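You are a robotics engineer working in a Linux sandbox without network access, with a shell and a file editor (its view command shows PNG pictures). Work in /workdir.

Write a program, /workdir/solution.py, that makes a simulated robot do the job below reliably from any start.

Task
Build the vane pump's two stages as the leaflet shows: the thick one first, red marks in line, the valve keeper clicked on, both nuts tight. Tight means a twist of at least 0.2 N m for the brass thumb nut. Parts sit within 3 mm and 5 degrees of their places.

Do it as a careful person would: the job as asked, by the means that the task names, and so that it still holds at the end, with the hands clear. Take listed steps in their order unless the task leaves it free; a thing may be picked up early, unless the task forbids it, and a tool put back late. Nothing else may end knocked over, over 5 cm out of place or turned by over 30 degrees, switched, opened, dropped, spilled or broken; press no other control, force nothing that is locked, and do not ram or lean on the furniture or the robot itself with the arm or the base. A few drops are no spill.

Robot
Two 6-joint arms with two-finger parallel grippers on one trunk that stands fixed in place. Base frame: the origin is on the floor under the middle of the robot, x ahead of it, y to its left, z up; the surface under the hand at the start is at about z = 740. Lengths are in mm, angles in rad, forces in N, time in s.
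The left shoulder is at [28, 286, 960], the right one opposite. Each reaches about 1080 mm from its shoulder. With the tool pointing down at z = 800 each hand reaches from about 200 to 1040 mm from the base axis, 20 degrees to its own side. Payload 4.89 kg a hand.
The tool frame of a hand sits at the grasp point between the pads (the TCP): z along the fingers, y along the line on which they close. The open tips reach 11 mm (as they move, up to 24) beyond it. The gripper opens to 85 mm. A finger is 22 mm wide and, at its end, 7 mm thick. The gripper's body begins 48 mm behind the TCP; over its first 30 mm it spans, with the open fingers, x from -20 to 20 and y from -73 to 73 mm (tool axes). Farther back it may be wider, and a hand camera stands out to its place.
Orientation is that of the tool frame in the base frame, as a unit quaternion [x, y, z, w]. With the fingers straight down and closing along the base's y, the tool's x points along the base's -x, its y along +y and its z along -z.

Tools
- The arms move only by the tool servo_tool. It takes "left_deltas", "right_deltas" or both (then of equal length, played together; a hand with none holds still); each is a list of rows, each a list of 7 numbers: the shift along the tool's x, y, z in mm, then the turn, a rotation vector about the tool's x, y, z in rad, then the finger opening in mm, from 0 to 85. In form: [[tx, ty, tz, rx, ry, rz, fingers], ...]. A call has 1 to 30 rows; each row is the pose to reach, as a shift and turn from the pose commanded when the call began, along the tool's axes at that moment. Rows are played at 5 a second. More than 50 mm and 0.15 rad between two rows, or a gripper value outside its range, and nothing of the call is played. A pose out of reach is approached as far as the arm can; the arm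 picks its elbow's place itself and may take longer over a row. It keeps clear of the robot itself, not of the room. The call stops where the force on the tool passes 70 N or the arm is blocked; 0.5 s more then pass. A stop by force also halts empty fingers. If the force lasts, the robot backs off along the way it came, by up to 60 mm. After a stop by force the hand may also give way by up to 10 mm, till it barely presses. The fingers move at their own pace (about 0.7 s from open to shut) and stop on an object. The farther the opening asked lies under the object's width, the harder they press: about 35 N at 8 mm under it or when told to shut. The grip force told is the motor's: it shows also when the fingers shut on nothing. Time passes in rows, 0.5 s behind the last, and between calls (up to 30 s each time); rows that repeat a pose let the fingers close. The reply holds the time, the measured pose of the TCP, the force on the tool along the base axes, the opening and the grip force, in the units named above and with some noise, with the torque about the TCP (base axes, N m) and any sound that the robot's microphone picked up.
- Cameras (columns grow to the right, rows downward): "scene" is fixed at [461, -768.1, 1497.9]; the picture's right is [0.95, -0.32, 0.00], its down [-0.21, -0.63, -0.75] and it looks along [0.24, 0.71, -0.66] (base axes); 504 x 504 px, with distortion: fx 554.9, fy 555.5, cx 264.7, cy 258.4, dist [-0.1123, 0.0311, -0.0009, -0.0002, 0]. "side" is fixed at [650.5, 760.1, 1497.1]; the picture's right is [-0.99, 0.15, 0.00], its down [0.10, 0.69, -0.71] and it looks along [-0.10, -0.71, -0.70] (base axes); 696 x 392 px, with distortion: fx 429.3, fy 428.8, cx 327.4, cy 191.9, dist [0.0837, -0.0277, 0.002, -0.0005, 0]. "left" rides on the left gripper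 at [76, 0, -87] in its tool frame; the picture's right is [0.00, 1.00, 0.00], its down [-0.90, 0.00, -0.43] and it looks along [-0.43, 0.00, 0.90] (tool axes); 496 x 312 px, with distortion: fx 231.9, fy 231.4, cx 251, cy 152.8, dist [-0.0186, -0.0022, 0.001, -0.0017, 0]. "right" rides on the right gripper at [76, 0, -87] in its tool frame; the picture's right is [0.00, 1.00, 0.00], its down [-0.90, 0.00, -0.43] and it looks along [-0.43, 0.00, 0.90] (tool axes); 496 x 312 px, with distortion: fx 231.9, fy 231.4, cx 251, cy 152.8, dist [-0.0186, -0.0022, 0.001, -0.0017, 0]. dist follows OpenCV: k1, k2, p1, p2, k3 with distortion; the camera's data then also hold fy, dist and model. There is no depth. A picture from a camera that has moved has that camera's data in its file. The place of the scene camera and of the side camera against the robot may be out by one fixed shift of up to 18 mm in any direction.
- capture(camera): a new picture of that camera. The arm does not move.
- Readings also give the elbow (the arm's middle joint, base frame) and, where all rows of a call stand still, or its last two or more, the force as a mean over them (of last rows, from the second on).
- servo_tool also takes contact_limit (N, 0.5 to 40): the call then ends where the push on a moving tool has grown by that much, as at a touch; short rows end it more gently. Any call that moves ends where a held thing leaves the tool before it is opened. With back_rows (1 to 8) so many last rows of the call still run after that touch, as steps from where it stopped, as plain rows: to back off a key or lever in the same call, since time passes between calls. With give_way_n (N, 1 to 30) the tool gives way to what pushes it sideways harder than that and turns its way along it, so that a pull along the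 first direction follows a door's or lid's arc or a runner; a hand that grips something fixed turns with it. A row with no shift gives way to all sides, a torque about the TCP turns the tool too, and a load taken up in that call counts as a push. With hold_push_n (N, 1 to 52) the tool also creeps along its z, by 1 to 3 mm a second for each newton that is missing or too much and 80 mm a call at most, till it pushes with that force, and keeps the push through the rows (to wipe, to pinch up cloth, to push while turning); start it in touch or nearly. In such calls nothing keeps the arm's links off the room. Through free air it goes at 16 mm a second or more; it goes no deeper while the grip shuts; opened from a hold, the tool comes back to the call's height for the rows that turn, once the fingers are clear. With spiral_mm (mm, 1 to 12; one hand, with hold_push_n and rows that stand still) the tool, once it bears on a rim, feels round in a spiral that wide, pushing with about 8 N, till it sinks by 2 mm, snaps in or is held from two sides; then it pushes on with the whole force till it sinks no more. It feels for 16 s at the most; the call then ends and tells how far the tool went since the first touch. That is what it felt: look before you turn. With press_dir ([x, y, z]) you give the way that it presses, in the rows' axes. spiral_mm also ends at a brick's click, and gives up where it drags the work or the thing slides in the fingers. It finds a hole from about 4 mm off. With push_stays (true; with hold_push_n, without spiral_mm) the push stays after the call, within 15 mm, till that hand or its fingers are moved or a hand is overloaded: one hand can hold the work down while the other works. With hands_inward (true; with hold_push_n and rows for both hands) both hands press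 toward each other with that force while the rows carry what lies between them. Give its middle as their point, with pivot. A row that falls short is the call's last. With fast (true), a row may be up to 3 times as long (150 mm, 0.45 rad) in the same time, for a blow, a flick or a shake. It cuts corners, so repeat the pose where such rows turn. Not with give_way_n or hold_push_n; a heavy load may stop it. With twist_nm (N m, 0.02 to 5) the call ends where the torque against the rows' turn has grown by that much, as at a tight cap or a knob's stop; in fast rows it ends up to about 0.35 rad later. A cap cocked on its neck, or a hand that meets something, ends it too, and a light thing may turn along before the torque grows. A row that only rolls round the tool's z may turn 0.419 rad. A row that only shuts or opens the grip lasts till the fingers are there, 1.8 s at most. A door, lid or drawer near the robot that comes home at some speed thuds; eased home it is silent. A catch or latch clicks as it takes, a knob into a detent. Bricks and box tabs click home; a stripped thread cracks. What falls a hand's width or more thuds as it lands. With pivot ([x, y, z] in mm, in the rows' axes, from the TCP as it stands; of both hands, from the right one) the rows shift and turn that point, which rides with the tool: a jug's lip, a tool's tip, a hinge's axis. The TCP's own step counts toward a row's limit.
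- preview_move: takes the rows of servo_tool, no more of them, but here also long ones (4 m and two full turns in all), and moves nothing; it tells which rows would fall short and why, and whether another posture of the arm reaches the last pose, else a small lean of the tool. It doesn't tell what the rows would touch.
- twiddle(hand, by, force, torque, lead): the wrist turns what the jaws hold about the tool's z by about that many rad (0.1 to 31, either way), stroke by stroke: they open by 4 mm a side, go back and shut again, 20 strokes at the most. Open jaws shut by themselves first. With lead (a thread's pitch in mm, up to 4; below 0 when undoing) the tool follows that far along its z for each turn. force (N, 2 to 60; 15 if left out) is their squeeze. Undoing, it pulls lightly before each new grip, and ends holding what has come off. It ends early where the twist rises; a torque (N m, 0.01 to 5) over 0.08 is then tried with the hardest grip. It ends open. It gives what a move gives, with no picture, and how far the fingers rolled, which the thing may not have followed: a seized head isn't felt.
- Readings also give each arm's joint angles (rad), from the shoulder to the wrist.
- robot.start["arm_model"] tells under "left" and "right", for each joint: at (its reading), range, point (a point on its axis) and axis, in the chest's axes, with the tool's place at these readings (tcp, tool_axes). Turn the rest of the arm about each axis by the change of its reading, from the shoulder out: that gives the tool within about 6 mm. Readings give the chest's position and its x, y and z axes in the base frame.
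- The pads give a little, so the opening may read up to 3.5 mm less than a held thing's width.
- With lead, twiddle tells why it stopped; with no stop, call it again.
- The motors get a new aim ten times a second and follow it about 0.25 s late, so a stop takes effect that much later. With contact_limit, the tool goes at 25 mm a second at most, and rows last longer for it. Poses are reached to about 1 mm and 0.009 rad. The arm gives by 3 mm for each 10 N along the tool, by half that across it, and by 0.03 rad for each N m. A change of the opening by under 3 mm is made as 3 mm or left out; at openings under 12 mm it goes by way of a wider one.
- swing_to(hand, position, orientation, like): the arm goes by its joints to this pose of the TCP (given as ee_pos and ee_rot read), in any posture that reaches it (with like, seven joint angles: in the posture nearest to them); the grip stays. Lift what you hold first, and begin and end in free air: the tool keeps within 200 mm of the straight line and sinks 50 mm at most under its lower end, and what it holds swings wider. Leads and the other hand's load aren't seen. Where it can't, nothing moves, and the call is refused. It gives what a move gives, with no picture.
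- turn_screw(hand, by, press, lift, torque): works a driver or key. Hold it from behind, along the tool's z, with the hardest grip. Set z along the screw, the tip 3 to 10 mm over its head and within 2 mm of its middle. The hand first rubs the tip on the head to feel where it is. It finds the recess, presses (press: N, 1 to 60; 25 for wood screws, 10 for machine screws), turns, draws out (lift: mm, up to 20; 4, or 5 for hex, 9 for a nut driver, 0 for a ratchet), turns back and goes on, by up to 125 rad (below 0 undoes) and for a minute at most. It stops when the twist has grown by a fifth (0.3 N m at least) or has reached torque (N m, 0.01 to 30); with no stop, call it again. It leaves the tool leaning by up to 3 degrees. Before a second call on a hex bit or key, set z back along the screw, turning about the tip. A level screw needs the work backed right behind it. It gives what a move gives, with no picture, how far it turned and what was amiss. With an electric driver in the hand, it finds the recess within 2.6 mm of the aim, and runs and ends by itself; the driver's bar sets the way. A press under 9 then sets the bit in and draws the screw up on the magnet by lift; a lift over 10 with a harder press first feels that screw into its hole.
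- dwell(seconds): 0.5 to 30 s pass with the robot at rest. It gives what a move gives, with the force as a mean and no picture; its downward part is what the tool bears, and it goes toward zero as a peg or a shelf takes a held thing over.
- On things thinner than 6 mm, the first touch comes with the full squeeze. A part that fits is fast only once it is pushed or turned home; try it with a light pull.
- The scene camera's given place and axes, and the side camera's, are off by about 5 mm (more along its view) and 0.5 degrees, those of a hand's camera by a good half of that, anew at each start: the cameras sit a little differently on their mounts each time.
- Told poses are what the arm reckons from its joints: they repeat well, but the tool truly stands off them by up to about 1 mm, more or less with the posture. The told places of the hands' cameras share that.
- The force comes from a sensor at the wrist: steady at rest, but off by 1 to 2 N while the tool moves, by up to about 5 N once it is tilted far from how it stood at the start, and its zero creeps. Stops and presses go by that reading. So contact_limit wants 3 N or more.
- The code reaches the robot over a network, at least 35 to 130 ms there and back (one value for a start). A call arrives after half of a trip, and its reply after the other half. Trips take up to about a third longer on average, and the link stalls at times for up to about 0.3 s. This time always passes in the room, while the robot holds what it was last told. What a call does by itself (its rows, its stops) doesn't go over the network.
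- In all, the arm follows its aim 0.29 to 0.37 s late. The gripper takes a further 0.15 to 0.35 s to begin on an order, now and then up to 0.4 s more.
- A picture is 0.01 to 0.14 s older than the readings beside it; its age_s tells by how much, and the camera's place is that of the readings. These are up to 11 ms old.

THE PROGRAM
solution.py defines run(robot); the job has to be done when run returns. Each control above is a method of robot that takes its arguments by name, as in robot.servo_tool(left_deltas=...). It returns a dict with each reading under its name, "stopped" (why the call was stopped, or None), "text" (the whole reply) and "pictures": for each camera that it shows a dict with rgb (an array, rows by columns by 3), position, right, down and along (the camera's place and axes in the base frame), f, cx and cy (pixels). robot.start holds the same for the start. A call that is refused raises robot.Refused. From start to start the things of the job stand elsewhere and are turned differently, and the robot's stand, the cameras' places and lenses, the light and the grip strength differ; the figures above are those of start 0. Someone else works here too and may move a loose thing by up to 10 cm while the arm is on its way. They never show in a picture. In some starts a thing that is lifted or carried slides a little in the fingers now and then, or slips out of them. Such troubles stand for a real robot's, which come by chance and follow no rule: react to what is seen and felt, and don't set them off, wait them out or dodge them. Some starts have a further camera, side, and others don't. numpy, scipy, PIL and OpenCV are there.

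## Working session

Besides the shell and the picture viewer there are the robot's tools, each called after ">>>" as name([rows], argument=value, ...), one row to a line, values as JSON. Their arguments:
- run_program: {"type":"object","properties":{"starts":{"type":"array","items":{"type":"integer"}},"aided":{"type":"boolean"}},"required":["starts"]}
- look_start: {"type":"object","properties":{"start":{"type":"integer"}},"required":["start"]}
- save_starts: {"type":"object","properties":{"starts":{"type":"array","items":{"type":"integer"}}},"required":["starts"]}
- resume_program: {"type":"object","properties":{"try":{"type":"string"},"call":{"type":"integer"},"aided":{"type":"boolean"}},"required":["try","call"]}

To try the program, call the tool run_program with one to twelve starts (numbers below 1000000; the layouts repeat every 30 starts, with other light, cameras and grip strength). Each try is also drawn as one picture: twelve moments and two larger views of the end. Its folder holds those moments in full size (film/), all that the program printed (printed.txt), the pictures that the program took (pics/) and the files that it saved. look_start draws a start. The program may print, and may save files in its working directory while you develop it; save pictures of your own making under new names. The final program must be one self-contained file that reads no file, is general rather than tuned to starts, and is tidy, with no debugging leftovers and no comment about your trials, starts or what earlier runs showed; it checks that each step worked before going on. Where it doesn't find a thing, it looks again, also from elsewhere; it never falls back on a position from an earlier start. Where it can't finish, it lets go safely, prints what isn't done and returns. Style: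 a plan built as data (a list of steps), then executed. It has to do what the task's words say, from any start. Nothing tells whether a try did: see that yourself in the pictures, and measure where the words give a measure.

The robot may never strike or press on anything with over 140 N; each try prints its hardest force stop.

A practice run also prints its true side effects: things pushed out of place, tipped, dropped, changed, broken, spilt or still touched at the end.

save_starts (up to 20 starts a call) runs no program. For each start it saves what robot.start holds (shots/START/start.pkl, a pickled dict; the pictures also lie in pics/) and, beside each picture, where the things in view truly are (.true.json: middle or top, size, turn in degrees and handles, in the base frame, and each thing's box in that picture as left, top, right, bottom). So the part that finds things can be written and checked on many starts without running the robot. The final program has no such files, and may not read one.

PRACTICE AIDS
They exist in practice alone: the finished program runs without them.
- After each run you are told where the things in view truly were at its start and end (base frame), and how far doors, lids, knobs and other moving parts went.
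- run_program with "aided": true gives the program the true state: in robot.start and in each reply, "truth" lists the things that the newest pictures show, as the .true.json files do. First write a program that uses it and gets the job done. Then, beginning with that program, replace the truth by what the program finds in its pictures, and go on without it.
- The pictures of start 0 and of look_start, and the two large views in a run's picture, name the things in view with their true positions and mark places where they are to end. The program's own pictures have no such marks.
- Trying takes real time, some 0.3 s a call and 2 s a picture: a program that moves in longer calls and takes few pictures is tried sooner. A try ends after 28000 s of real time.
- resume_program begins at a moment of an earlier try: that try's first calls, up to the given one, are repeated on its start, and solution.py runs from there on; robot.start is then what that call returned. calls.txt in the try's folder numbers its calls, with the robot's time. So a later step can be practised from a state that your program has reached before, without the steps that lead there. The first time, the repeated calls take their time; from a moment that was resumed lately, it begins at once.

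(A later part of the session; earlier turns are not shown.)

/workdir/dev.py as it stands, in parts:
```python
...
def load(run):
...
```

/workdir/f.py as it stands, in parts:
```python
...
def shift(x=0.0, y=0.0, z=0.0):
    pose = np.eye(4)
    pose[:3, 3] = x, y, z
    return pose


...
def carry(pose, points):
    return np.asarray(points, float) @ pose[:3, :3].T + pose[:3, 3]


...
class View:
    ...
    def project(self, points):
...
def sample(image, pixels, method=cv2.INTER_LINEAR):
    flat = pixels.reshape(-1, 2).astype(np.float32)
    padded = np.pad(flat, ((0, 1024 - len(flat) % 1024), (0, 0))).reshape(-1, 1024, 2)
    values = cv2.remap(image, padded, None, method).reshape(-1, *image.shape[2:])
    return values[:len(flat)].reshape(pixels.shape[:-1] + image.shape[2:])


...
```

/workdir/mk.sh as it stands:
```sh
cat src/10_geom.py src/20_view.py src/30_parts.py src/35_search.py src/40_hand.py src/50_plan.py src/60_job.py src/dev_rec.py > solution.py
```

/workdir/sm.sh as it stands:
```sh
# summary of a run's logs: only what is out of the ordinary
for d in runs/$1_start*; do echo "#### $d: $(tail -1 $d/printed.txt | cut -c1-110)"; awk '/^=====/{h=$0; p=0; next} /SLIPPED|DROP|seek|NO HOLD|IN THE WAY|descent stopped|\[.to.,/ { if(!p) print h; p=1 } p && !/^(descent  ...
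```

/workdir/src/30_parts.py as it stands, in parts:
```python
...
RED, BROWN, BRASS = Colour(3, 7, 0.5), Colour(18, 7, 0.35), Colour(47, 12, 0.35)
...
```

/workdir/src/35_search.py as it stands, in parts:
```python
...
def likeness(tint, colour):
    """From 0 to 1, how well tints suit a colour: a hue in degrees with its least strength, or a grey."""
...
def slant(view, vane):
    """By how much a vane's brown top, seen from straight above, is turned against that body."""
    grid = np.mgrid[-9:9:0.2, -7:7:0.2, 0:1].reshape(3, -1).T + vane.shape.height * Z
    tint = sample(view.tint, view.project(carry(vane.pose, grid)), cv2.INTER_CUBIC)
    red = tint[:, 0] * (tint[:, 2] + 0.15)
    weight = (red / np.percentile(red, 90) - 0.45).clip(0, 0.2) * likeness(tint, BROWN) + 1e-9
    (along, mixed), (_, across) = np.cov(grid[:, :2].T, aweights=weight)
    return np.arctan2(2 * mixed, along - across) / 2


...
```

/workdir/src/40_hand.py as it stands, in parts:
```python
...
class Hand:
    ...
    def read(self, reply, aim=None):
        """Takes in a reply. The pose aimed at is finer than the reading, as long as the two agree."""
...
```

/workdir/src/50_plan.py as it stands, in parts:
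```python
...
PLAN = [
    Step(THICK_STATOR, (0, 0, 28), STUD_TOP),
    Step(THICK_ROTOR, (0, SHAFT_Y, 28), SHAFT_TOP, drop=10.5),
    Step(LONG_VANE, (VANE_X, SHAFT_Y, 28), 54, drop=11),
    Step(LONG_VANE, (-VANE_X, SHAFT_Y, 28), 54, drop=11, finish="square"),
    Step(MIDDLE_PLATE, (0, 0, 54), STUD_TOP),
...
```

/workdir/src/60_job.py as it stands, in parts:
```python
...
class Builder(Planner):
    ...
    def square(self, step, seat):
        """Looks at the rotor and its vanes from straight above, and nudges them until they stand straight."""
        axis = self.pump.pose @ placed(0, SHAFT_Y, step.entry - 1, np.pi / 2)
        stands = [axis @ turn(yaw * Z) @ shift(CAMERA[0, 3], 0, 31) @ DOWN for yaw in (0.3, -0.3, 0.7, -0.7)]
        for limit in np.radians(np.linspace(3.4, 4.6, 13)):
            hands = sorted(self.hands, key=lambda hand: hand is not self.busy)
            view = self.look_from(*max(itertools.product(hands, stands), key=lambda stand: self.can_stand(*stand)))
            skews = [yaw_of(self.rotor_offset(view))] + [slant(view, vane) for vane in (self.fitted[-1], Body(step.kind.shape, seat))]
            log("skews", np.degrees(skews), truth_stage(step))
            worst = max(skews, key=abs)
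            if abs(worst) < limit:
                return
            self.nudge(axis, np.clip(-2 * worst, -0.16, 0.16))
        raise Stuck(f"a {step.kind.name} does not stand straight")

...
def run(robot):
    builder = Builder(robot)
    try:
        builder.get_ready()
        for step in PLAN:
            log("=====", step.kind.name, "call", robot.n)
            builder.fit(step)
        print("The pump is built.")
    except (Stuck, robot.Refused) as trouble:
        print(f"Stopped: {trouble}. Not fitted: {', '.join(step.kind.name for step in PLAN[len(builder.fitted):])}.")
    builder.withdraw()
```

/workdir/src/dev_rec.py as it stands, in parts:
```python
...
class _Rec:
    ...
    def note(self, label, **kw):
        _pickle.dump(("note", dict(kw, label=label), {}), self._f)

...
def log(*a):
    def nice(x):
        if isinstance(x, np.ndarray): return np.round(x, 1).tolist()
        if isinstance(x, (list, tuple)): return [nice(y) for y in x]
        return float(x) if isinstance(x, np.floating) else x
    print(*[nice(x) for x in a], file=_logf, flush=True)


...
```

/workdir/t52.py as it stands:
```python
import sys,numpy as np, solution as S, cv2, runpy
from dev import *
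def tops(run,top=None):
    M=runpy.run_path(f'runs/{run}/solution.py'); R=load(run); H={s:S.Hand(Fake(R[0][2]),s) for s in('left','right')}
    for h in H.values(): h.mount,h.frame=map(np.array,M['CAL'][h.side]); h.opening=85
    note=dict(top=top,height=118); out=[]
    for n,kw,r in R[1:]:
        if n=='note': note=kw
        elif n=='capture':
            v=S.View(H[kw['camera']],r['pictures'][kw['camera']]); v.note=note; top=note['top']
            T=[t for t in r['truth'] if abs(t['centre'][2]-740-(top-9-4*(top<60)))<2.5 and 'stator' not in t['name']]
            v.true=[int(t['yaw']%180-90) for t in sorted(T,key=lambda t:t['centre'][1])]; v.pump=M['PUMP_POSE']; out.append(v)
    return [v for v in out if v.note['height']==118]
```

```bash
cd /workdir; sh mk.sh; cat > t57.py <<'E'
import t52, numpy as np, cv2, solution as S, sys, pickle
from dev import *
sets={r:t52.tops(r,t) for r,t in (('038_start42',82),('041_start47',54),('042_start47',54),('043_start46',82))}
def skew(view, seat, height, mode):
    grid=np.mgrid[-9:9:0.2,-7:7:0.2,0:1].reshape(3,-1).T+height*S.Z
    px=view.project(S.carry(seat,grid))
    tint=S.sample(view.tint,px,cv2.INTER_CUBIC); rgb=S.sample(view.smooth,px,cv2.INTER_CUBIC)
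    if 'raw' in mode[0]: rgb=S.sample(view.rgb.astype(np.float32),px,cv2.INTER_CUBIC)
    red=tint[:,0]*(tint[:,2]+.15) if mode[0]=='both' else rgb[:,0]-rgb[:,1]
    w=(red/np.percentile(red,90)-mode[1]).clip(0,mode[2])*(S.likeness(tint,S.BROWN) if mode[0]=='both' else 1)+1e-9
    if mode[3]=='pca':
        c=np.cov(grid[:,:2].T,aweights=w); return np.degrees(0.5*np.arctan2(2*c[0,1],c[0,0]-c[1,1]))
    cx=np.average(grid[:,0],weights=w); w=w*(mode[3]-abs(grid[:,0]-cx)).clip(0,1)
    c=np.cov(grid[:,:2].T,aweights=w); return np.degrees(np.arctan(c[0,1]/c[0,0]))
for mode in [(c,lo,sp,m) for c in ('both','rg','raw') for lo,sp in ((.45,.2),(.3,.3),(.2,.2),(.6,.2)) for m in ('pca',5.3)]:
    out=[]
    for r,V in sets.items():
        E=[]
        for v in V:
            seats=sorted([v.pump@S.shift(x,3.5,0) for x in (14.6,-14.6)],key=lambda p:p[1,3])
            E+=[(skew(v,s,v.note['top']-1,mode),t) for s,t in zip(seats,v.true[::2])]
        E=np.array(E); d=E[:,0]-E[:,1]; out.append('%5.2f %.2f %.1f %.2f'%(d.mean(),d.std(),abs(d).max(),np.polyfit(E[:,1],E[:,0],1)[0]))
    print('%-26s'%str(mode),' | '.join(out))
E
python3 t57.py; python3 - <<'E'
from dev import *
R=load('043_start46')
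for n,kw,r in R[::40]:
    if 'truth' in r: print([(t['name'][:6],t['yaw']) for t in r['truth'] if t['name'] in('long vane','thick rotor')])
E
```

```text
('both', 0.45, 0.2, 'pca')  0.02 0.54 1.3 0.95 |  0.00 0.90 2.1 0.88 |  0.20 0.92 2.3 0.93 |  0.23 0.59 1.6 0.95
('both', 0.45, 0.2, 5.3)    0.06 0.60 1.3 0.93 |  0.04 0.96 2.0 0.87 |  0.24 0.98 2.5 0.91 |  0.20 0.65 1.8 0.92
('both', 0.3, 0.3, 'pca')   0.03 0.63 1.4 0.93 | -0.03 1.11 2.6 0.83 |  0.22 1.14 2.6 0.89 |  0.31 0.77 1.8 0.91
('both', 0.3, 0.3, 5.3)     0.06 0.74 1.5 0.91 |  0.02 1.23 2.7 0.83 |  0.27 1.25 2.9 0.88 |  0.25 0.91 2.2 0.88
('both', 0.2, 0.2, 'pca')   0.00 0.93 2.0 0.88 | -0.09 1.49 3.3 0.76 |  0.24 1.53 3.4 0.83 |  0.46 1.29 2.6 0.81
('both', 0.2, 0.2, 5.3)     0.04 1.16 2.5 0.87 |  0.02 1.67 3.7 0.77 |  0.35 1.72 4.0 0.83 |  0.34 1.56 3.3 0.77
('both', 0.6, 0.2, 'pca')   0.02 0.53 1.2 0.96 |  0.01 0.79 2.0 0.91 |  0.21 0.86 2.3 0.95 |  0.20 0.56 1.7 0.98
('both', 0.6, 0.2, 5.3)     0.05 0.55 1.1 0.93 |  0.05 0.80 1.8 0.89 |  0.24 0.88 2.3 0.92 |  0.21 0.53 1.6 0.95
('rg', 0.45, 0.2, 'pca')    0.01 0.46 1.3 0.96 | -0.02 0.69 1.6 0.93 |  0.13 0.71 1.9 0.97 |  0.16 0.46 1.4 0.99
('rg', 0.45, 0.2, 5.3)      0.06 0.47 1.2 0.95 |  0.01 0.67 1.6 0.91 |  0.15 0.72 1.9 0.94 |  0.14 0.45 1.4 0.96
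('rg', 0.3, 0.3, 'pca')     0.01 0.50 1.3 0.96 | -0.03 0.76 1.9 0.91 |  0.11 0.76 1.8 0.95 |  0.07 0.64 1.9 0.97
('rg', 0.3, 0.3, 5.3)       0.06 0.52 1.3 0.94 | -0.00 0.75 1.8 0.90 |  0.12 0.80 2.0 0.93 |  0.09 0.60 1.7 0.94
('rg', 0.2, 0.2, 'pca')     0.02 0.67 1.5 0.93 | -1.04 1.37 4.7 0.94 | -2.10 2.30 8.3 1.06 | -2.68 6.10 20.9 0.96
('rg', 0.2, 0.2, 5.3)       0.07 0.71 1.5 0.91 | -0.04 1.01 2.3 0.86 | -0.50 1.33 4.0 0.89 | -0.95 2.42 8.4 0.83
('rg', 0.6, 0.2, 'pca')     0.02 0.48 1.3 0.97 |  0.01 0.68 1.7 0.94 |  0.16 0.74 2.1 0.98 |  0.15 0.47 1.5 1.00
('rg', 0.6, 0.2, 5.3)       0.05 0.47 1.0 0.95 |  0.03 0.66 1.7 0.91 |  0.19 0.71 1.9 0.95 |  0.16 0.42 1.2 0.97
('raw', 0.45, 0.2, 'pca')   0.02 0.44 1.1 0.97 | -0.02 0.66 1.6 0.93 |  0.13 0.68 1.7 0.97 |  0.14 0.43 1.3 1.00
('raw', 0.45, 0.2, 5.3)     0.07 0.44 1.1 0.95 |  0.01 0.63 1.5 0.92 |  0.15 0.69 1.8 0.95 |  0.13 0.41 1.2 0.98
('raw', 0.3, 0.3, 'pca')    0.01 0.48 1.2 0.96 | -0.03 0.71 1.9 0.92 |  0.11 0.71 1.7 0.97 | -0.02 0.69 2.3 0.99
('raw', 0.3, 0.3, 5.3)      0.07 0.48 1.3 0.95 | -0.01 0.69 1.8 0.91 |  0.13 0.74 1.9 0.94 |  0.05 0.53 1.5 0.96
('raw', 0.2, 0.2, 'pca')    0.02 0.62 1.5 0.94 | -1.18 1.46 5.3 0.96 | -2.26 2.45 8.4 1.08 | -2.72 6.14 20.9 0.98
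('raw', 0.2, 0.2, 5.3)      0.07 0.66 1.5 0.92 | -0.06 0.98 2.6 0.86 | -0.54 1.29 3.9 0.90 | -0.89 2.37 8.3 0.83
('raw', 0.6, 0.2, 'pca')    0.01 0.47 1.2 0.97 |  0.01 0.67 1.6 0.94 |  0.15 0.73 2.0 0.98 |  0.13 0.46 1.5 1.00
('raw', 0.6, 0.2, 5.3)      0.05 0.45 1.0 0.95 |  0.03 0.65 1.6 0.92 |  0.18 0.70 1.9 0.95 |  0.15 0.40 1.2 0.98
[('thick ', -89.0), ('long v', 93.0), ('long v', 94.0)]
[('thick ', -89.0), ('long v', 93.0), ('long v', 94.0)]
[('thick ', -89.0), ('long v', 93.0), ('long v', 94.0)]
[('thick ', -89.0), ('long v', 93.0), ('long v', 94.0)]
[('thick ', -89.0), ('long v', 93.0), ('long v', 94.0)]
[('thick ', -89.0), ('long v', 93.0), ('long v', 94.0)]
[('thick ', -89.0), ('long v', 93.0), ('long v', 94.0)]
[('thick ', -89.0), ('long v', 93.0), ('long v', 94.0)]
[('thick ', -89.0), ('long v', 93.0), ('long v', 94.0)]
```

```bash
cd /workdir; python3 - <<'E'
def sub(f,a,b):
    s=open(f).read(); assert s.count(a)==1,(f,a,s.count(a)); open(f,'w').write(s.replace(a,b))
sub('src/35_search.py','''    tint = sample(view.tint, view.project(carry(vane.pose, grid)), cv2.INTER_CUBIC)
    red = tint[:, 0] * (tint[:, 2] + 0.15)
    weight = (red / np.percentile(red, 90) - 0.45).clip(0, 0.2) * likeness(tint, BROWN) + 1e-9
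''','''    red = sample(view.rgb.astype(np.float32), view.project(carry(vane.pose, grid)), cv2.INTER_CUBIC) @ (1, -1, 0)
    weight = (red / max(np.percentile(red, 90), 1) - 0.5).clip(1e-9, 0.2)
''')
J='src/60_job.py'
sub(J,'''    except (Stuck, robot.Refused) as trouble:
        print(f"Stopped: {trouble}. Not fitted: {', '.join(step.kind.name for step in PLAN[len(builder.fitted):])}.")
''','''    except Exception as trouble:
        log("TRACE", __import__("traceback").format_exc())
        left = ", ".join(step.kind.name for step in PLAN[len(builder.fitted):])
        print(f"Stopped ({type(trouble).__name__}): {trouble}. Not fitted: {left}.")
''')
sub(J,'np.linspace(3.4, 4.6, 13)','np.linspace(3.2, 4.6, 15)')
E
sh mk.sh; python3 -c "import solution"
```

```text
(no output)
```

>>> run_program(starts=[43,49,42,52,53,54,55,56], aided=true)

```text
start 43: the program ran to its end; ended at 1537 s after 599 calls; force stops 0; side effects: none; picture: runs/044_start43/film.png
truly, at the start (base frame, mm): thick stator middle [646.0, 126.0, 753.0], turned -28.0 degrees; thick rotor middle [911.0, 355.0, 753.0], turned 65.0 degrees; long vane middle [651.0, -86.0, 761.0], turned -88.0 degrees; long vane middle [652.0, -126.0, 761.0], turned -88.0 degrees; thin stator middle [819.0, 331.0, 749.0], turned 167.0 degrees; thin rotor middle [776.0, 450.0, 749.0], turned 167.0 degrees; short vane middle [720.0, -53.0, 749.0], turned 12.0 degrees; short vane middle [743.0, 34.0, 759.0], turned -108.0 degrees; black middle plate middle [696.0, 369.0, 745.0], turned -99.0 degrees; silver end plate middle [591.0, 429.0, 755.0], turned 36.0 degrees; exhaust valve middle [883.0, 252.0, 745.0], turned 32.0 degrees; inlet strainer middle [675.0, 20.0, 755.0], turned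 80.0 degrees; blue oil baffle middle [803.0, -154.0, 756.0], turned -57.0 degrees; spacer sleeve middle [730.0, -312.0, 753.0], turned -95.0 degrees; spacer sleeve middle [896.0, 146.0, 753.0], turned 42.0 degrees; valve keeper middle [604.0, 52.0, 746.0], turned 83.0 degrees
truly, at the end (base frame, mm): thick stator middle [770.0, 120.0, 781.0], turned -90.0 degrees; thick rotor middle [773.0, 120.0, 781.0], turned -91.0 degrees; long vane middle [774.0, 136.0, 781.0], turned -92.0 degrees; long vane middle [773.0, 105.0, 781.0], turned -92.0 degrees; thin stator middle [770.0, 120.0, 813.0], turned -90.0 degrees; thin rotor middle [773.0, 120.0, 813.0], turned 90.0 degrees; short vane middle [773.0, 106.0, 813.0], turned -90.0 degrees; black middle plate middle [771.0, 120.0, 799.0], turned -90.0 degrees; silver end plate middle [769.0, 121.0, 837.0], turned -90.0 degrees; exhaust valve middle [753.0, 121.0, 839.0], turned -30.0 degrees; inlet strainer middle [770.0, 38.0, 765.0], turned 139.0 degrees; blue oil baffle middle [770.0, 119.0, 862.0], turned 90.0 degrees; spacer sleeve middle [770.0, 84.0, 847.0], turned -66.0 degrees; spacer sleeve middle [770.0, 156.0, 847.0], turned 41.0 degrees; valve keeper middle [753.0, 121.0, 851.0], turned 78.0 degrees; brass thumb nut middle [770.0, 84.0, 872.0], turned 34.0 degrees
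The pump is built.

start 49: the program ran to its end; ended at 1954 s after 816 calls; force stops 0; side effects: none; picture: runs/044_start49/film.png
truly, at the start (base frame, mm): thick stator middle [723.0, 254.0, 753.0], turned 99.0 degrees; thick rotor middle [629.0, 425.0, 753.0], turned -128.0 degrees; long vane middle [553.0, -176.0, 761.0], turned -89.0 degrees; long vane middle [554.0, -216.0, 761.0], turned -89.0 degrees; thin stator middle [502.0, 426.0, 749.0], turned 74.0 degrees; thin rotor middle [608.0, 237.0, 749.0], turned 41.0 degrees; short vane middle [386.0, -14.0, 746.0], turned -58.0 degrees; short vane middle [464.0, -86.0, 749.0], turned 75.0 degrees; black middle plate middle [446.0, -21.0, 745.0], turned 14.0 degrees; silver end plate middle [456.0, 298.0, 755.0], turned 110.0 degrees; exhaust valve middle [473.0, -330.0, 745.0], turned 171.0 degrees; inlet strainer middle [583.0, -425.0, 755.0], turned -20.0 degrees; blue oil baffle middle [656.0, -140.0, 756.0], turned -107.0 degrees; spacer sleeve middle [663.0, 206.0, 753.0], turned 60.0 degrees; spacer sleeve middle [714.0, -53.0, 753.0], turned -21.0 degrees; valve keeper middle [687.0, -249.0, 746.0], turned -68.0 degrees
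truly, at the end (base frame, mm): thick stator middle [620.0, 70.0, 781.0], turned -90.0 degrees; long vane middle [623.0, 84.0, 781.0], turned 90.0 degrees; long vane middle [623.0, 55.0, 781.0], turned 90.0 degrees; thin stator middle [620.0, 71.0, 813.0], turned -90.0 degrees; thin rotor middle [623.0, 70.0, 813.0], turned -91.0 degrees; short vane middle [623.0, 84.0, 813.0], turned -90.0 degrees; short vane middle [622.0, 56.0, 813.0], turned -91.0 degrees; black middle plate middle [620.0, 70.0, 799.0], turned -90.0 degrees; silver end plate middle [619.0, 70.0, 837.0], turned -90.0 degrees; exhaust valve middle [603.0, 70.0, 839.0], turned 71.0 degrees; inlet strainer middle [620.0, -12.0, 765.0], turned 96.0 degrees; blue oil baffle middle [620.0, 70.0, 862.0], turned -90.0 degrees; spacer sleeve middle [620.0, 33.0, 847.0], turned 66.0 degrees; spacer sleeve middle [619.0, 106.0, 847.0], turned -21.0 degrees; valve keeper middle [603.0, 70.0, 851.0], turned -38.0 degrees; brass thumb nut middle [620.0, 106.0, 872.0], turned 24.0 degrees
The pump is built.

start 42: the program ran to its end; ended at 1403 s after 555 calls; force stops 0; side effects: none; picture: runs/044_start42/film.png
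truly, at the start (base frame, mm): thick stator middle [667.0, 241.0, 753.0], turned -56.0 degrees; thick rotor middle [526.0, 247.0, 753.0], turned 100.0 degrees; long vane middle [431.0, -131.0, 761.0], turned -93.0 degrees; long vane middle [429.0, -171.0, 761.0], turned -93.0 degrees; thin stator middle [405.0, 418.0, 749.0], turned 76.0 degrees; thin rotor middle [424.0, 167.0, 749.0], turned -84.0 degrees; short vane middle [554.0, -40.0, 759.0], turned -128.0 degrees; short vane middle [489.0, -267.0, 749.0], turned -96.0 degrees; black middle plate middle [434.0, 260.0, 745.0], turned -16.0 degrees; silver end plate middle [596.0, 371.0, 755.0], turned -164.0 degrees; exhaust valve middle [444.0, 66.0, 745.0], turned -51.0 degrees; inlet strainer middle [557.0, -330.0, 755.0], turned -14.0 degrees; blue oil baffle middle [541.0, -236.0, 756.0], turned -94.0 degrees; spacer sleeve middle [366.0, 146.0, 753.0], turned -119.0 degrees; spacer sleeve middle [492.0, -102.0, 753.0], turned -57.0 degrees; valve keeper middle [345.0, -40.0, 746.0], turned 137.0 degrees
truly, at the end (base frame, mm): thick stator middle [571.0, 70.0, 781.0], turned -90.0 degrees; thick rotor middle [574.0, 70.0, 781.0], turned -89.0 degrees; long vane middle [574.0, 84.0, 781.0], turned 88.0 degrees; long vane middle [574.0, 55.0, 781.0], turned 91.0 degrees; thin stator middle [570.0, 70.0, 813.0], turned -89.0 degrees; thin rotor middle [574.0, 70.0, 813.0], turned 91.0 degrees; short vane middle [574.0, 84.0, 813.0], turned 90.0 degrees; short vane middle [574.0, 55.0, 813.0], turned 89.0 degrees; black middle plate middle [570.0, 71.0, 799.0], turned -90.0 degrees; silver end plate middle [569.0, 70.0, 837.0], turned -90.0 degrees; exhaust valve middle [553.0, 70.0, 839.0], turned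 -112.0 degrees; inlet strainer middle [570.0, -12.0, 765.0], turned 96.0 degrees; blue oil baffle middle [570.0, 69.0, 862.0], turned 90.0 degrees; spacer sleeve middle [570.0, 33.0, 847.0], turned -178.0 degrees; spacer sleeve middle [569.0, 106.0, 847.0], turned 8.0 degrees; valve keeper middle [553.0, 70.0, 851.0], turned -163.0 degrees
The pump is built.

start 52: the program ran to its end; ended at 1457 s after 565 calls; force stops 0; side effects: none; picture: runs/044_start52/film.png
truly, at the start (base frame, mm): thick stator middle [397.0, 15.0, 753.0], turned 131.0 degrees; thick rotor middle [647.0, 334.0, 753.0], turned -178.0 degrees; long vane middle [434.0, -170.0, 761.0], turned -92.0 degrees; long vane middle [432.0, -210.0, 761.0], turned -92.0 degrees; thin stator middle [618.0, 236.0, 749.0], turned 69.0 degrees; thin rotor middle [578.0, 348.0, 749.0], turned -49.0 degrees; short vane middle [367.0, -211.0, 749.0], turned 154.0 degrees; short vane middle [483.0, -54.0, 749.0], turned -27.0 degrees; black middle plate middle [432.0, 151.0, 745.0], turned -39.0 degrees; silver end plate middle [461.0, 336.0, 755.0], turned 91.0 degrees; exhaust valve middle [661.0, 15.0, 745.0], turned 94.0 degrees; inlet strainer middle [548.0, -242.0, 755.0], turned 141.0 degrees; blue oil baffle middle [667.0, -266.0, 756.0], turned -105.0 degrees; spacer sleeve middle [498.0, 26.0, 753.0], turned -115.0 degrees; spacer sleeve middle [441.0, -92.0, 753.0], turned 97.0 degrees; valve keeper middle [359.0, -111.0, 746.0], turned 154.0 degrees
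truly, at the end (base frame, mm): thick stator middle [571.0, 20.0, 781.0], turned -90.0 degrees; thick rotor middle [574.0, 20.0, 781.0], turned 89.0 degrees; long vane middle [574.0, 35.0, 781.0], turned 88.0 degrees; long vane middle [573.0, 5.0, 781.0], turned 89.0 degrees; thin stator middle [570.0, 20.0, 813.0], turned -90.0 degrees; thin rotor middle [573.0, 20.0, 813.0], turned -91.0 degrees; short vane middle [574.0, 34.0, 813.0], turned -91.0 degrees; short vane middle [573.0, 6.0, 813.0], turned 91.0 degrees; black middle plate middle [570.0, 20.0, 799.0], turned -90.0 degrees; silver end plate middle [569.0, 20.0, 837.0], turned -90.0 degrees; exhaust valve middle [553.0, 20.0, 839.0], turned -175.0 degrees; inlet strainer middle [570.0, -62.0, 765.0], turned -128.0 degrees; blue oil baffle middle [570.0, 19.0, 862.0], turned 90.0 degrees; spacer sleeve middle [569.0, 56.0, 847.0], turned -114.0 degrees; spacer sleeve middle [570.0, -16.0, 847.0], turned 126.0 degrees; valve keeper middle [553.0, 20.0, 851.0], turned -147.0 degrees
The pump is built.

start 53: the program ran to its end; ended at 1482 s after 559 calls; force stops 0; side effects: none; picture: runs/044_start53/film.png
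truly, at the start (base frame, mm): thick stator middle [474.0, 203.0, 753.0], turned 86.0 degrees; thick rotor middle [759.0, 290.0, 753.0], turned -137.0 degrees; long vane middle [496.0, -59.0, 761.0], turned -86.0 degrees; long vane middle [499.0, -99.0, 761.0], turned -86.0 degrees; thin stator middle [731.0, 134.0, 749.0], turned -76.0 degrees; thin rotor middle [726.0, 394.0, 749.0], turned 3.0 degrees; short vane middle [723.0, -269.0, 749.0], turned 4.0 degrees; short vane middle [841.0, -162.0, 749.0], turned -14.0 degrees; black middle plate middle [455.0, 62.0, 745.0], turned 74.0 degrees; silver end plate middle [486.0, 360.0, 755.0], turned 100.0 degrees; exhaust valve middle [415.0, -35.0, 745.0], turned 174.0 degrees; inlet strainer middle [528.0, 5.0, 755.0], turned -112.0 degrees; blue oil baffle middle [660.0, -171.0, 756.0], turned -119.0 degrees; spacer sleeve middle [774.0, -18.0, 753.0], turned -159.0 degrees; spacer sleeve middle [647.0, -264.0, 753.0], turned 76.0 degrees; valve keeper middle [421.0, -121.0, 746.0], turned -88.0 degrees
truly, at the end (base frame, mm): thick stator middle [621.0, 120.0, 781.0], turned -90.0 degrees; thick rotor middle [623.0, 120.0, 781.0], turned 90.0 degrees; long vane middle [623.0, 134.0, 781.0], turned 92.0 degrees; long vane middle [623.0, 105.0, 781.0], turned 91.0 degrees; thin stator middle [620.0, 120.0, 813.0], turned -91.0 degrees; thin rotor middle [624.0, 120.0, 813.0], turned -90.0 degrees; short vane middle [623.0, 105.0, 813.0], turned 90.0 degrees; short vane middle [624.0, 134.0, 813.0], turned 89.0 degrees; black middle plate middle [620.0, 120.0, 799.0], turned -90.0 degrees; silver end plate middle [620.0, 121.0, 837.0], turned -90.0 degrees; exhaust valve middle [604.0, 121.0, 839.0],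 turned -97.0 degrees; inlet strainer middle [620.0, 39.0, 765.0], turned -19.0 degrees; blue oil baffle middle [621.0, 119.0, 862.0], turned -90.0 degrees; spacer sleeve middle [619.0, 156.0, 847.0], turned -159.0 degrees; spacer sleeve middle [619.0, 84.0, 847.0], turned 113.0 degrees; valve keeper middle [604.0, 121.0, 851.0], turned -23.0 degrees
The pump is built.

start 54: the program ran to its end; ended at 2063 s after 876 calls; force stops 1, the hardest at 70 N; side effects: none; picture: runs/044_start54/film.png
truly, at the start (base frame, mm): thick stator middle [836.0, 272.0, 753.0], turned 78.0 degrees; thick rotor middle [767.0, 442.0, 753.0], turned -20.0 degrees; long vane middle [577.0, -101.0, 761.0], turned -90.0 degrees; long vane middle [577.0, -141.0, 761.0], turned -90.0 degrees; thin stator middle [641.0, 253.0, 749.0], turned -70.0 degrees; thin rotor middle [741.0, 309.0, 749.0], turned 142.0 degrees; short vane middle [495.0, -92.0, 749.0], turned 96.0 degrees; short vane middle [698.0, -161.0, 749.0], turned -130.0 degrees; black middle plate middle [531.0, 192.0, 745.0], turned 55.0 degrees; silver end plate middle [578.0, 395.0, 755.0], turned 16.0 degrees; exhaust valve middle [505.0, 54.0, 745.0], turned -61.0 degrees; inlet strainer middle [636.0, -298.0, 755.0], turned -170.0 degrees; blue oil baffle middle [820.0, -152.0, 756.0], turned -103.0 degrees; spacer sleeve middle [809.0, 5.0, 753.0], turned 64.0 degrees; spacer sleeve middle [715.0, -218.0, 753.0], turned -51.0 degrees; valve keeper middle [818.0, -230.0, 746.0], turned 2.0 degrees
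truly, at the end (base frame, mm): thick stator middle [720.0, 69.0, 781.0], turned -90.0 degrees; thick rotor middle [723.0, 70.0, 781.0], turned -92.0 degrees; long vane middle [723.0, 55.0, 781.0], turned 88.0 degrees; long vane middle [723.0, 85.0, 781.0], turned 88.0 degrees; thin stator middle [721.0, 70.0, 813.0], turned -90.0 degrees; thin rotor middle [723.0, 70.0, 813.0], turned 90.0 degrees; short vane middle [723.0, 55.0, 813.0], turned -90.0 degrees; short vane middle [724.0, 84.0, 813.0], turned 89.0 degrees; black middle plate middle [720.0, 70.0, 799.0], turned -90.0 degrees; silver end plate middle [721.0, 70.0, 837.0], turned -90.0 degrees; exhaust valve middle [704.0, 70.0, 839.0], turned -122.0 degrees; inlet strainer middle [720.0, -12.0, 765.0], turned -82.0 degrees; blue oil baffle middle [720.0, 69.0, 862.0], turned -90.0 degrees; spacer sleeve middle [720.0, 106.0, 847.0], turned 114.0 degrees; spacer sleeve middle [720.0, 34.0, 847.0], turned -21.0 degrees; valve keeper middle [705.0, 70.0, 851.0], turned 115.0 degrees
The pump is built.

start 55: the program ran to its end; ended at 1409 s after 557 calls; force stops 0; side effects: none; picture: runs/044_start55/film.png
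truly, at the start (base frame, mm): thick stator middle [670.0, 182.0, 753.0], turned -45.0 degrees; thick rotor middle [659.0, 283.0, 753.0], turned 18.0 degrees; long vane middle [426.0, -113.0, 761.0], turned -76.0 degrees; long vane middle [436.0, -152.0, 761.0], turned -76.0 degrees; thin stator middle [546.0, 264.0, 749.0], turned -11.0 degrees; thin rotor middle [551.0, 367.0, 749.0], turned 115.0 degrees; short vane middle [567.0, -379.0, 749.0], turned -155.0 degrees; short vane middle [355.0, -243.0, 749.0], turned 120.0 degrees; black middle plate middle [434.0, 372.0, 745.0], turned -127.0 degrees; silver end plate middle [413.0, 146.0, 755.0], turned -34.0 degrees; exhaust valve middle [446.0, -13.0, 745.0], turned -103.0 degrees; inlet strainer middle [372.0, -35.0, 755.0], turned 151.0 degrees; blue oil baffle middle [608.0, -200.0, 756.0], turned -108.0 degrees; spacer sleeve middle [422.0, -315.0, 753.0], turned -48.0 degrees; spacer sleeve middle [402.0, 34.0, 753.0], turned -170.0 degrees; valve keeper middle [536.0, -101.0, 746.0], turned -172.0 degrees
truly, at the end (base frame, mm): thick stator middle [570.0, 70.0, 781.0], turned -90.0 degrees; thick rotor middle [573.0, 70.0, 781.0], turned -90.0 degrees; long vane middle [573.0, 55.0, 781.0], turned 87.0 degrees; long vane middle [573.0, 84.0, 781.0], turned 90.0 degrees; thin stator middle [571.0, 70.0, 813.0], turned -90.0 degrees; thin rotor middle [573.0, 70.0, 813.0], turned -89.0 degrees; short vane middle [574.0, 56.0, 813.0], turned -89.0 degrees; short vane middle [573.0, 85.0, 813.0], turned 92.0 degrees; black middle plate middle [570.0, 70.0, 799.0], turned -90.0 degrees; silver end plate middle [569.0, 70.0, 837.0], turned -90.0 degrees; exhaust valve middle [553.0, 69.0, 839.0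], turned -11.0 degrees; inlet strainer middle [569.0, -13.0, 765.0], turned -119.0 degrees; blue oil baffle middle [571.0, 70.0, 862.0], turned 90.0 degrees; spacer sleeve middle [570.0, 35.0, 847.0], turned 12.0 degrees; spacer sleeve middle [569.0, 107.0, 847.0], turned -110.0 degrees; valve keeper middle [553.0, 70.0, 851.0], turned -112.0 degrees
The pump is built.

start 56: the program ran to its end; ended at 1478 s after 575 calls; force stops 0; side effects: none; picture: runs/044_start56/film.png
truly, at the start (base frame, mm): thick stator middle [745.0, 206.0, 753.0], turned 0.0 degrees; thick rotor middle [794.0, 71.0, 753.0], turned -27.0 degrees; long vane middle [514.0, -229.0, 761.0], turned -85.0 degrees; long vane middle [517.0, -268.0, 761.0], turned -85.0 degrees; thin stator middle [616.0, 182.0, 749.0], turned 12.0 degrees; thin rotor middle [595.0, 278.0, 749.0], turned 81.0 degrees; short vane middle [587.0, -327.0, 749.0], turned 57.0 degrees; short vane middle [731.0, 37.0, 749.0], turned 103.0 degrees; black middle plate middle [506.0, -11.0, 745.0], turned -3.0 degrees; silver end plate middle [493.0, 175.0, 755.0], turned -133.0 degrees; exhaust valve middle [658.0, -186.0, 745.0], turned -118.0 degrees; inlet strainer middle [577.0, -91.0, 755.0], turned 42.0 degrees; blue oil baffle middle [785.0, -273.0, 756.0], turned -119.0 degrees; spacer sleeve middle [663.0, -310.0, 753.0], turned -62.0 degrees; spacer sleeve middle [813.0, -377.0, 753.0], turned 13.0 degrees; valve keeper middle [800.0, -75.0, 746.0], turned 106.0 degrees
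truly, at the end (base frame, mm): thick stator middle [670.0, 20.0, 781.0], turned -91.0 degrees; thick rotor middle [674.0, 20.0, 781.0], turned -91.0 degrees; long vane middle [673.0, 5.0, 781.0], turned 86.0 degrees; long vane middle [674.0, 34.0, 781.0], turned 89.0 degrees; thin stator middle [670.0, 20.0, 813.0], turned -90.0 degrees; thin rotor middle [673.0, 20.0, 813.0], turned -90.0 degrees; short vane middle [673.0, 4.0, 813.0], turned 90.0 degrees; short vane middle [673.0, 35.0, 813.0], turned 89.0 degrees; black middle plate middle [670.0, 20.0, 799.0], turned -90.0 degrees; silver end plate middle [669.0, 20.0, 837.0], turned -90.0 degrees; exhaust valve middle [653.0, 21.0, 839.0], turned -27.0 degrees; inlet strainer middle [670.0, -62.0, 765.0], turned 132.0 degrees; blue oil baffle middle [670.0, 20.0, 862.0], turned -90.0 degrees; spacer sleeve middle [670.0, -16.0, 847.0], turned -31.0 degrees; spacer sleeve middle [670.0, 56.0, 847.0], turned 43.0 degrees; valve keeper middle [653.0, 20.0, 851.0], turned 106.0 degrees
The pump is built.
```

```bash
cd /workdir; for d in runs/044_*; do echo "## $d"; awk '/^=====/{v=index($0,"vane")} v && /^(slot|spiral|skews|nudge)/' $d/log.txt | cut -c1-90; done; sh sm.sh 044 170 30; grep -n "^  !" runs/044_start54/log.txt
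```

```text
## runs/044_start42
slot [-0.3, 0.0, 0.0] 0.8 ['TRUE', [0]]
slot [-0.5, 0.2, -0.0] 0.9 ['TRUE', [1, 1]]
skews [0.9, 2.3, -1.7] ['TRUE', [1, 1, -2]]
slot [-0.5, -0.2, -0.0] -0.1 ['TRUE', [0]]
slot [0.0, 0.5, -0.0] 0.0 ['TRUE', [1, -1]]
skews [0.6, -0.1, 0.7] ['TRUE', [1, -1, 0]]
## runs/044_start43
slot [-0.4, -0.1, 0.0] -1.2 ['TRUE', [0]]
spiral [-1.7, -1.7, -2.5] [-0.8, 0.6, 6.8] : it sank and bears again, or is held from
slot [0.0, 0.5, 0.0] -2.8 ['TRUE', [-2, -2]]
skews [-2.2, -1.6, -3.5] ['TRUE', [-2, -2, -3]]
nudge left 0.12 0.2 [0.64, -0.0, -0.76]
skews [-1.3, -1.4, -1.8] ['TRUE', [-1, -2, -2]]
slot [-0.1, -0.6, 0.0] -0.2 ['TRUE', [0]]
slot [0.0, -0.4, 0.0] -1.0 ['TRUE', [0, 0]]
skews [0.3, 0.1, 0.7] ['TRUE', [0, 0, -1]]
## runs/044_start49
slot [-0.2, -0.4, 0.0] -0.3 ['TRUE', [0]]
slot [-0.3, -0.0, 0.0] -0.3 ['TRUE', [0, 0]]
skews [-0.5, -1.0, -0.4] ['TRUE', [0, 0, 0]]
slot [-0.2, -0.6, 0.0] -0.9 ['TRUE', [0]]
slot [-0.3, -0.4, 0.0] -0.3 ['TRUE', [-1, -1]]
skews [-0.8, -1.2, 0.4] ['TRUE', [-1, -1, 0]]
## runs/044_start52
slot [-0.0, 0.1, 0.0] -0.9 ['TRUE', [0]]
slot [0.0, 0.3, 0.0] -0.6 ['TRUE', [-1, -1]]
skews [-0.5, -0.9, -1.0] ['TRUE', [-1, -1, -2]]
slot [-0.4, -0.8, 0.0] -1.2 ['TRUE', [-1]]
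slot [-0.4, 0.1, -0.0] -1.3 ['TRUE', [-1, 1]]
skews [-1.3, 1.9, -1.3] ['TRUE', [-1, 1, -1]]
## runs/044_start53
slot [-0.5, -0.1, 0.0] 0.9 ['TRUE', [0]]
slot [-0.4, -0.4, 0.0] 0.4 ['TRUE', [0, 1]]
skews [0.1, 0.6, 1.9] ['TRUE', [0, 1, 2]]
slot [-0.4, -0.4, 0.0] -0.4 ['TRUE', [0]]
slot [-0.2, 0.0, -0.0] -0.5 ['TRUE', [0, 0]]
spiral [-0.9, 0.2, -3.4] [-1.5, -0.2, 7.0] ): it sank and bears again, or is held fro
skews [-0.4, -0.8, -0.8] ['TRUE', [0, 0, -1]]
## runs/044_start54
slot [-0.3, -0.1, 0.0] 1.7 ['TRUE', [0]]
slot [-0.4, -0.8, 0.0] 1.1 ['TRUE', [0, 3]]
skews [0.6, 4.4, 0.2] ['TRUE', [0, 3, 0]]
nudge right -0.16 -0.1 [0.64, -0.0, -0.76]
skews [-1.5, -0.6, -1.1] ['TRUE', [-2, -2, -2]]
slot [-0.3, -0.0, 0.0] -0.4 ['TRUE', [-1]]
slot [0.0, 0.1, 0.0] -0.7 ['TRUE', [-1, 0]]
skews [-0.4, 0.5, -1.1] ['TRUE', [0, 0, -1]]
## runs/044_start55
slot [0.1, 0.7, 0.0] 0.5 ['TRUE', [0]]
slot [0.2, -0.2, -0.0] -0.1 ['TRUE', [-1, -3]]
spiral [-0.1, 0.3, -3.1] [-1.0, -0.2, 6.4] ): it sank and bears again, or is held fro
skews [0.1, -2.4, 0.0] ['TRUE', [0, -3, 0]]
slot [0.0, 0.0, -0.0] 0.7 ['TRUE', [1]]
slot [0.5, -0.3, -0.0] 1.8 ['TRUE', [1, 1]]
skews [0.7, 1.2, 1.6] ['TRUE', [1, 1, 2]]
## runs/044_start56
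slot [0.0, -0.2, 0.0] -1.2 ['TRUE', [-1]]
slot [0.1, 0.1, 0.0] -1.0 ['TRUE', [-1, -4]]
skews [-1.2, -3.0, -2.6] ['TRUE', [-1, -4, -1]]
slot [0.2, -0.5, 0.0] -0.2 ['TRUE', [0]]
slot [-0.2, -0.6, 0.0] -0.0 ['TRUE', [0, 0]]
skews [0.2, -0.4, 0.2] ['TRUE', [0, 0, -1]]
#### runs/044_start42: The pump is built.
===== inlet strainer call 530
SLIPPED [566.7, -17.8, 807.4]
placed 2 [-0.2, -0.4, 0.5] 0.77 TRUE [0.0, 0.5, 0.0] yaw 36 tilt 0
#### runs/044_start43: The pump is built.
===== short vane call 265
hold right 7.6 ['to', [660.9, 90.4, 740.0], 1.0] width 12.0 tool [0.0, 15.5, 28.7] [-0.0, -0.39, -0.92]
hover 0.59 [0.6, 0.1, 0.0]
down [0.1, -0.0, 0.6] [-0.2, -0.4, 0.1] stopped in row 7 (right hand): the force on the tool changed by as much as was asked; the commanded pose now lies on the row's lin
inspect short vane 0.66 0 [720.6, -52.9, 749.3] lead 0.72 TRUE [-0.6, -0.1, -0.3] yaw -1 tilt 0
hold left 7.4 seat width 5 tool [2.3, 0.0, 33.9] [0.03, 0.0, -1.0]
hover 0.67 [-0.2, 0.2, 0.0]
slot [-0.1, -0.6, 0.0] -0.2 ['TRUE', [0]]
placed 2 [-0.2, 0.6, 0.8] 0.51 TRUE [-1.3, 0.2, 0.5] yaw 0 tilt 0
#### runs/044_start49: The pump is built.
===== thick stator call 54
SLIPPED [711.7, 234.7, 823.4]
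inspect thick stator 0.75 0 [723.4, 250.9, 753.2] lead 0.66 TRUE [0.6, -0.9, -0.2] yaw 0 tilt 0
inspect thick stator 0.76 0 [723.4, 250.9, 753.3] lead 0.67 TRUE [0.6, -0.9, -0.3] yaw 0 tilt 0
hold left 3.1 seat width 58 tool [-0.0, 0.0, 34.7] [0.0, 0.0, -1.0]
hover 0.72 [-0.4, 0.7, 0.0]
placed 2 [0.8, 0.1, -0.3] 0.74 TRUE [0.4, -0.6, 0.0] yaw 0 tilt 0
===== long vane call 168
SLIPPED [570.3, -114.9, 829.7]
inspect long vane 0.12 14 [556.5, -146.8, 760.4] lead 0.49 TRUE [5.5, 4.8, -7.4] yaw -68 tilt 0
seek False [[[561.1, -141.2, 752.4], 0.46, 0], [[567.3, -145.6, 742.5], 0.27, 90], [[554.5, -144.3, 760.5], 0.12, 0]] ['TRUE', [[[562.0, -142.0, 753.0], 0], [[623.0, 55.0
inspect long vane 0.52 0 [561.7, -141.1, 752.5] lead 0.57 TRUE [0.3, -0.9, 0.5] yaw 179 tilt 0
hold right 5.5 seat width 5 tool [2.3, 0.0, 41.9] [0.03, 0.0, -1.0]
hover 0.55 [-0.3, -0.1, 0.0]
slot [-0.3, -0.0, 0.0] -0.3 ['TRUE', [0, 0]]
placed 2 [-0.2, -0.7, 0.9] 0.48 TRUE [-0.1, -1.2, 0.5] yaw 0 tilt 0
skews [-0.5, -1.0, -0.4] ['TRUE', [0, 0, 0]]
===== short vane call 359
hold right -4.8 ['to', [419.6, -49.4, 740.0], 1.0] width 5.0 tool [-21.8, 0.0, 21.4] [0.87, 0.0, -0.5]
hover 0.64 [0.1, -0.7, 0.0]
down [0.6, -0.0, -1.2] [0.4, 0.9, 0.1] stopped in row 7 (right hand): the force on the tool changed by as much as was asked; the commanded pose now lies on the row's line
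inspect short vane 0.56 0 [420.1, -47.8, 748.5] lead 0.6 TRUE [-0.1, -0.2, 0.5] yaw 1 tilt 0
hold right 3.3 seat width 5 tool [2.3, 0.0, 33.9] [0.03, 0.0, -1.0]
hover 0.62 [-0.5, -0.9, 0.0]
slot [-0.3, -0.4, 0.0] -0.3 ['TRUE', [-1, -1]]
placed 2 [-0.3, -0.5, 0.7] 0.48 TRUE [-0.1, -1.2, 0.5] yaw 180 tilt 0
skews [-0.8, -1.2, 0.4] ['TRUE', [-1, -1, 0]]
===== end plate call 406
SLIPPED [522.2, 207.6, 842.8]
inspect end plate 0.06 90 [431.3, 324.0, 769.0] lead 0.0 TRUE [68.7, -99.8, -14.0] yaw -43 tilt 0
#### runs/044_start52: The pump is built.
#### runs/044_start53: The pump is built.
#### runs/044_start54: The pump is built.
===== thick stator call 67
SLIPPED [823.8, 247.3, 823.4]
inspect thick stator 0.72 0 [838.1, 269.8, 752.8] lead 0.63 TRUE [-1.1, 1.2, 0.2] yaw 0 tilt 0
inspect thick stator 0.74 0 [838.1, 269.9, 752.9] lead 0.65 TRUE [-1.1, 1.1, 0.1] yaw 0 tilt 0
hold left 2.8 seat width 58 tool [-0.0, 0.0, 34.7] [0.0, 0.0, -1.0]
hover 0.7 [0.1, 0.6, 0.0]
placed 2 [0.1, -0.7, -0.6] 0.73 TRUE [-0.6, 0.3, 0.0] yaw 0 tilt 0
===== middle plate call 224
SLIPPED [644.2, 119.3, 912.8]
inspect middle plate 0.04 0 [514.2, 214.6, 745.0] lead 0.01 TRUE [104.8, -73.6, 5.0] yaw -36 tilt 6
seek False [[[618.9, 139.3, 746.0], 0.39, 0], [[635.7, 126.2, 754.9], 0.14, 0]] ['TRUE', [[[619.0, 141.0, 750.0], 6]]]
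inspect middle plate 0.63 5 [619.5, 139.8, 750.3] lead 0.52 TRUE [-0.5, 1.2, -0.3] yaw 1 tilt 6
hold left 2.8 seat width 58 tool [-0.0, 0.0, 21.7] [0.0, 0.0, -1.0]
hover 0.66 [0.0, -0.1, 0.0]
placed 2 [0.5, 0.3, -0.2] 0.63 TRUE [-0.6, 2.3, 0.0] yaw 0 tilt 0
===== thin rotor call 344
SLIPPED [735.3, 219.9, 823.7]
inspect thin rotor 0.1 0 [760.7, 310.7, 748.8] lead 0.03 TRUE [13.3, 2.3, 0.2] yaw -69 tilt 0
seek False [[[755.0, 64.2, 757.9], 0.73, 90], [[773.8, 312.0, 748.6], 0.59, 0]] ['TRUE', [[[774.0, 313.0, 749.0], 0]]]
inspect thin rotor 0.3 90 [771.6, 48.3, 757.9] lead 0.22 TRUE [-48.6, 21.7, 23.1] yaw 176 tilt 0
hold left 2.6 ['to', [580.6, 68.7, 740.0], 1.0] width 35.8 tool [0.0, 19.2, 18.1] [-0.0, -0.93, -0.36]
hover 0.14 [-2.2, -1.3, 0.0]
inspect thin rotor 0.68 0 [774.7, 312.0, 748.4] lead 0.55 TRUE [-0.7, 1.0, 0.6] yaw 0 tilt 0
hold left 3.5 seat width 35.5 tool [-0.0, 0.0, 32.5] [0.0, 0.0, -1.0]
hover 0.52 [-0.5, -0.5, 0.0]
placed 2 [-0.4, -0.3, 0.6] 0.79 TRUE [-1.1, 1.3, 0.2] yaw 179 tilt 0
===== short vane call 446
SLIPPED [708.3, -73.3, 822.7]
inspect short vane 0.0 0 [699.3, -162.0, 748.7] lead 0.0 TRUE [72.7, 46.0, -6.7] yaw -150 tilt 90
seek False [[[771.8, -117.1, 742.7], 0.57, 90]] ['TRUE', [[[495.0, -92.0, 749.0], 0], [[772.0, -116.0, 742.0], 90]]]
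#### runs/044_start55: The pump is built.
#### runs/044_start56: The pump is built.
===== short vane call 275
hold right 6.1 ['to', [559.8, 21.3, 740.0], 1.0] width 12.0 tool [0.0, -8.4, 30.4] [0.0, -0.0, -1.0]
hover 0.53 [-0.1, -0.0, 0.0]
down [0.8, 0.1, -0.4] [0.3, 0.2, 0.7] stopped in row 7 (right hand): the force on the tool changed by as much as was asked; the commanded pose now lies on the row's line,
inspect short vane 0.57 0 [559.8, 22.1, 748.8] lead 0.76 TRUE [0.2, -1.1, 0.2] yaw 1 tilt 0
hold right 4.5 seat width 5 tool [2.3, 0.0, 33.9] [0.03, 0.0, -1.0]
hover 0.69 [-0.8, 0.3, 0.0]
slot [-0.2, -0.6, 0.0] -0.0 ['TRUE', [0, 0]]
placed 2 [-0.6, -0.8, 1.2] 0.45 TRUE [-0.3, -0.9, 0.5] yaw -1 tilt 0
skews [0.2, -0.4, 0.2] ['TRUE', [0, 0, -1]]
11:  ! 87 stopped in row 4 (left hand): the held thing left the tool; the commanded pose is now the measured one []
76:  ! 241 stopped in row 16 (left hand): the held thing left the tool; the commanded pose is now the measured one ['heard: thud']
108:  ! 359 stopped in row 5 (left hand): the held thing left the tool; the commanded pose is now the measured one []
131:  ! 462 stopped in row 5 (right hand): the held thing left the tool; the commanded pose is now the measured one []
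196:  ! 669 None ['heard: snap']
214:  ! 707 stopped in row 4 (right hand): the force on the tool passed its limit at 70 N (the readings are from after the stop); the commanded pose is now the measured one []
```

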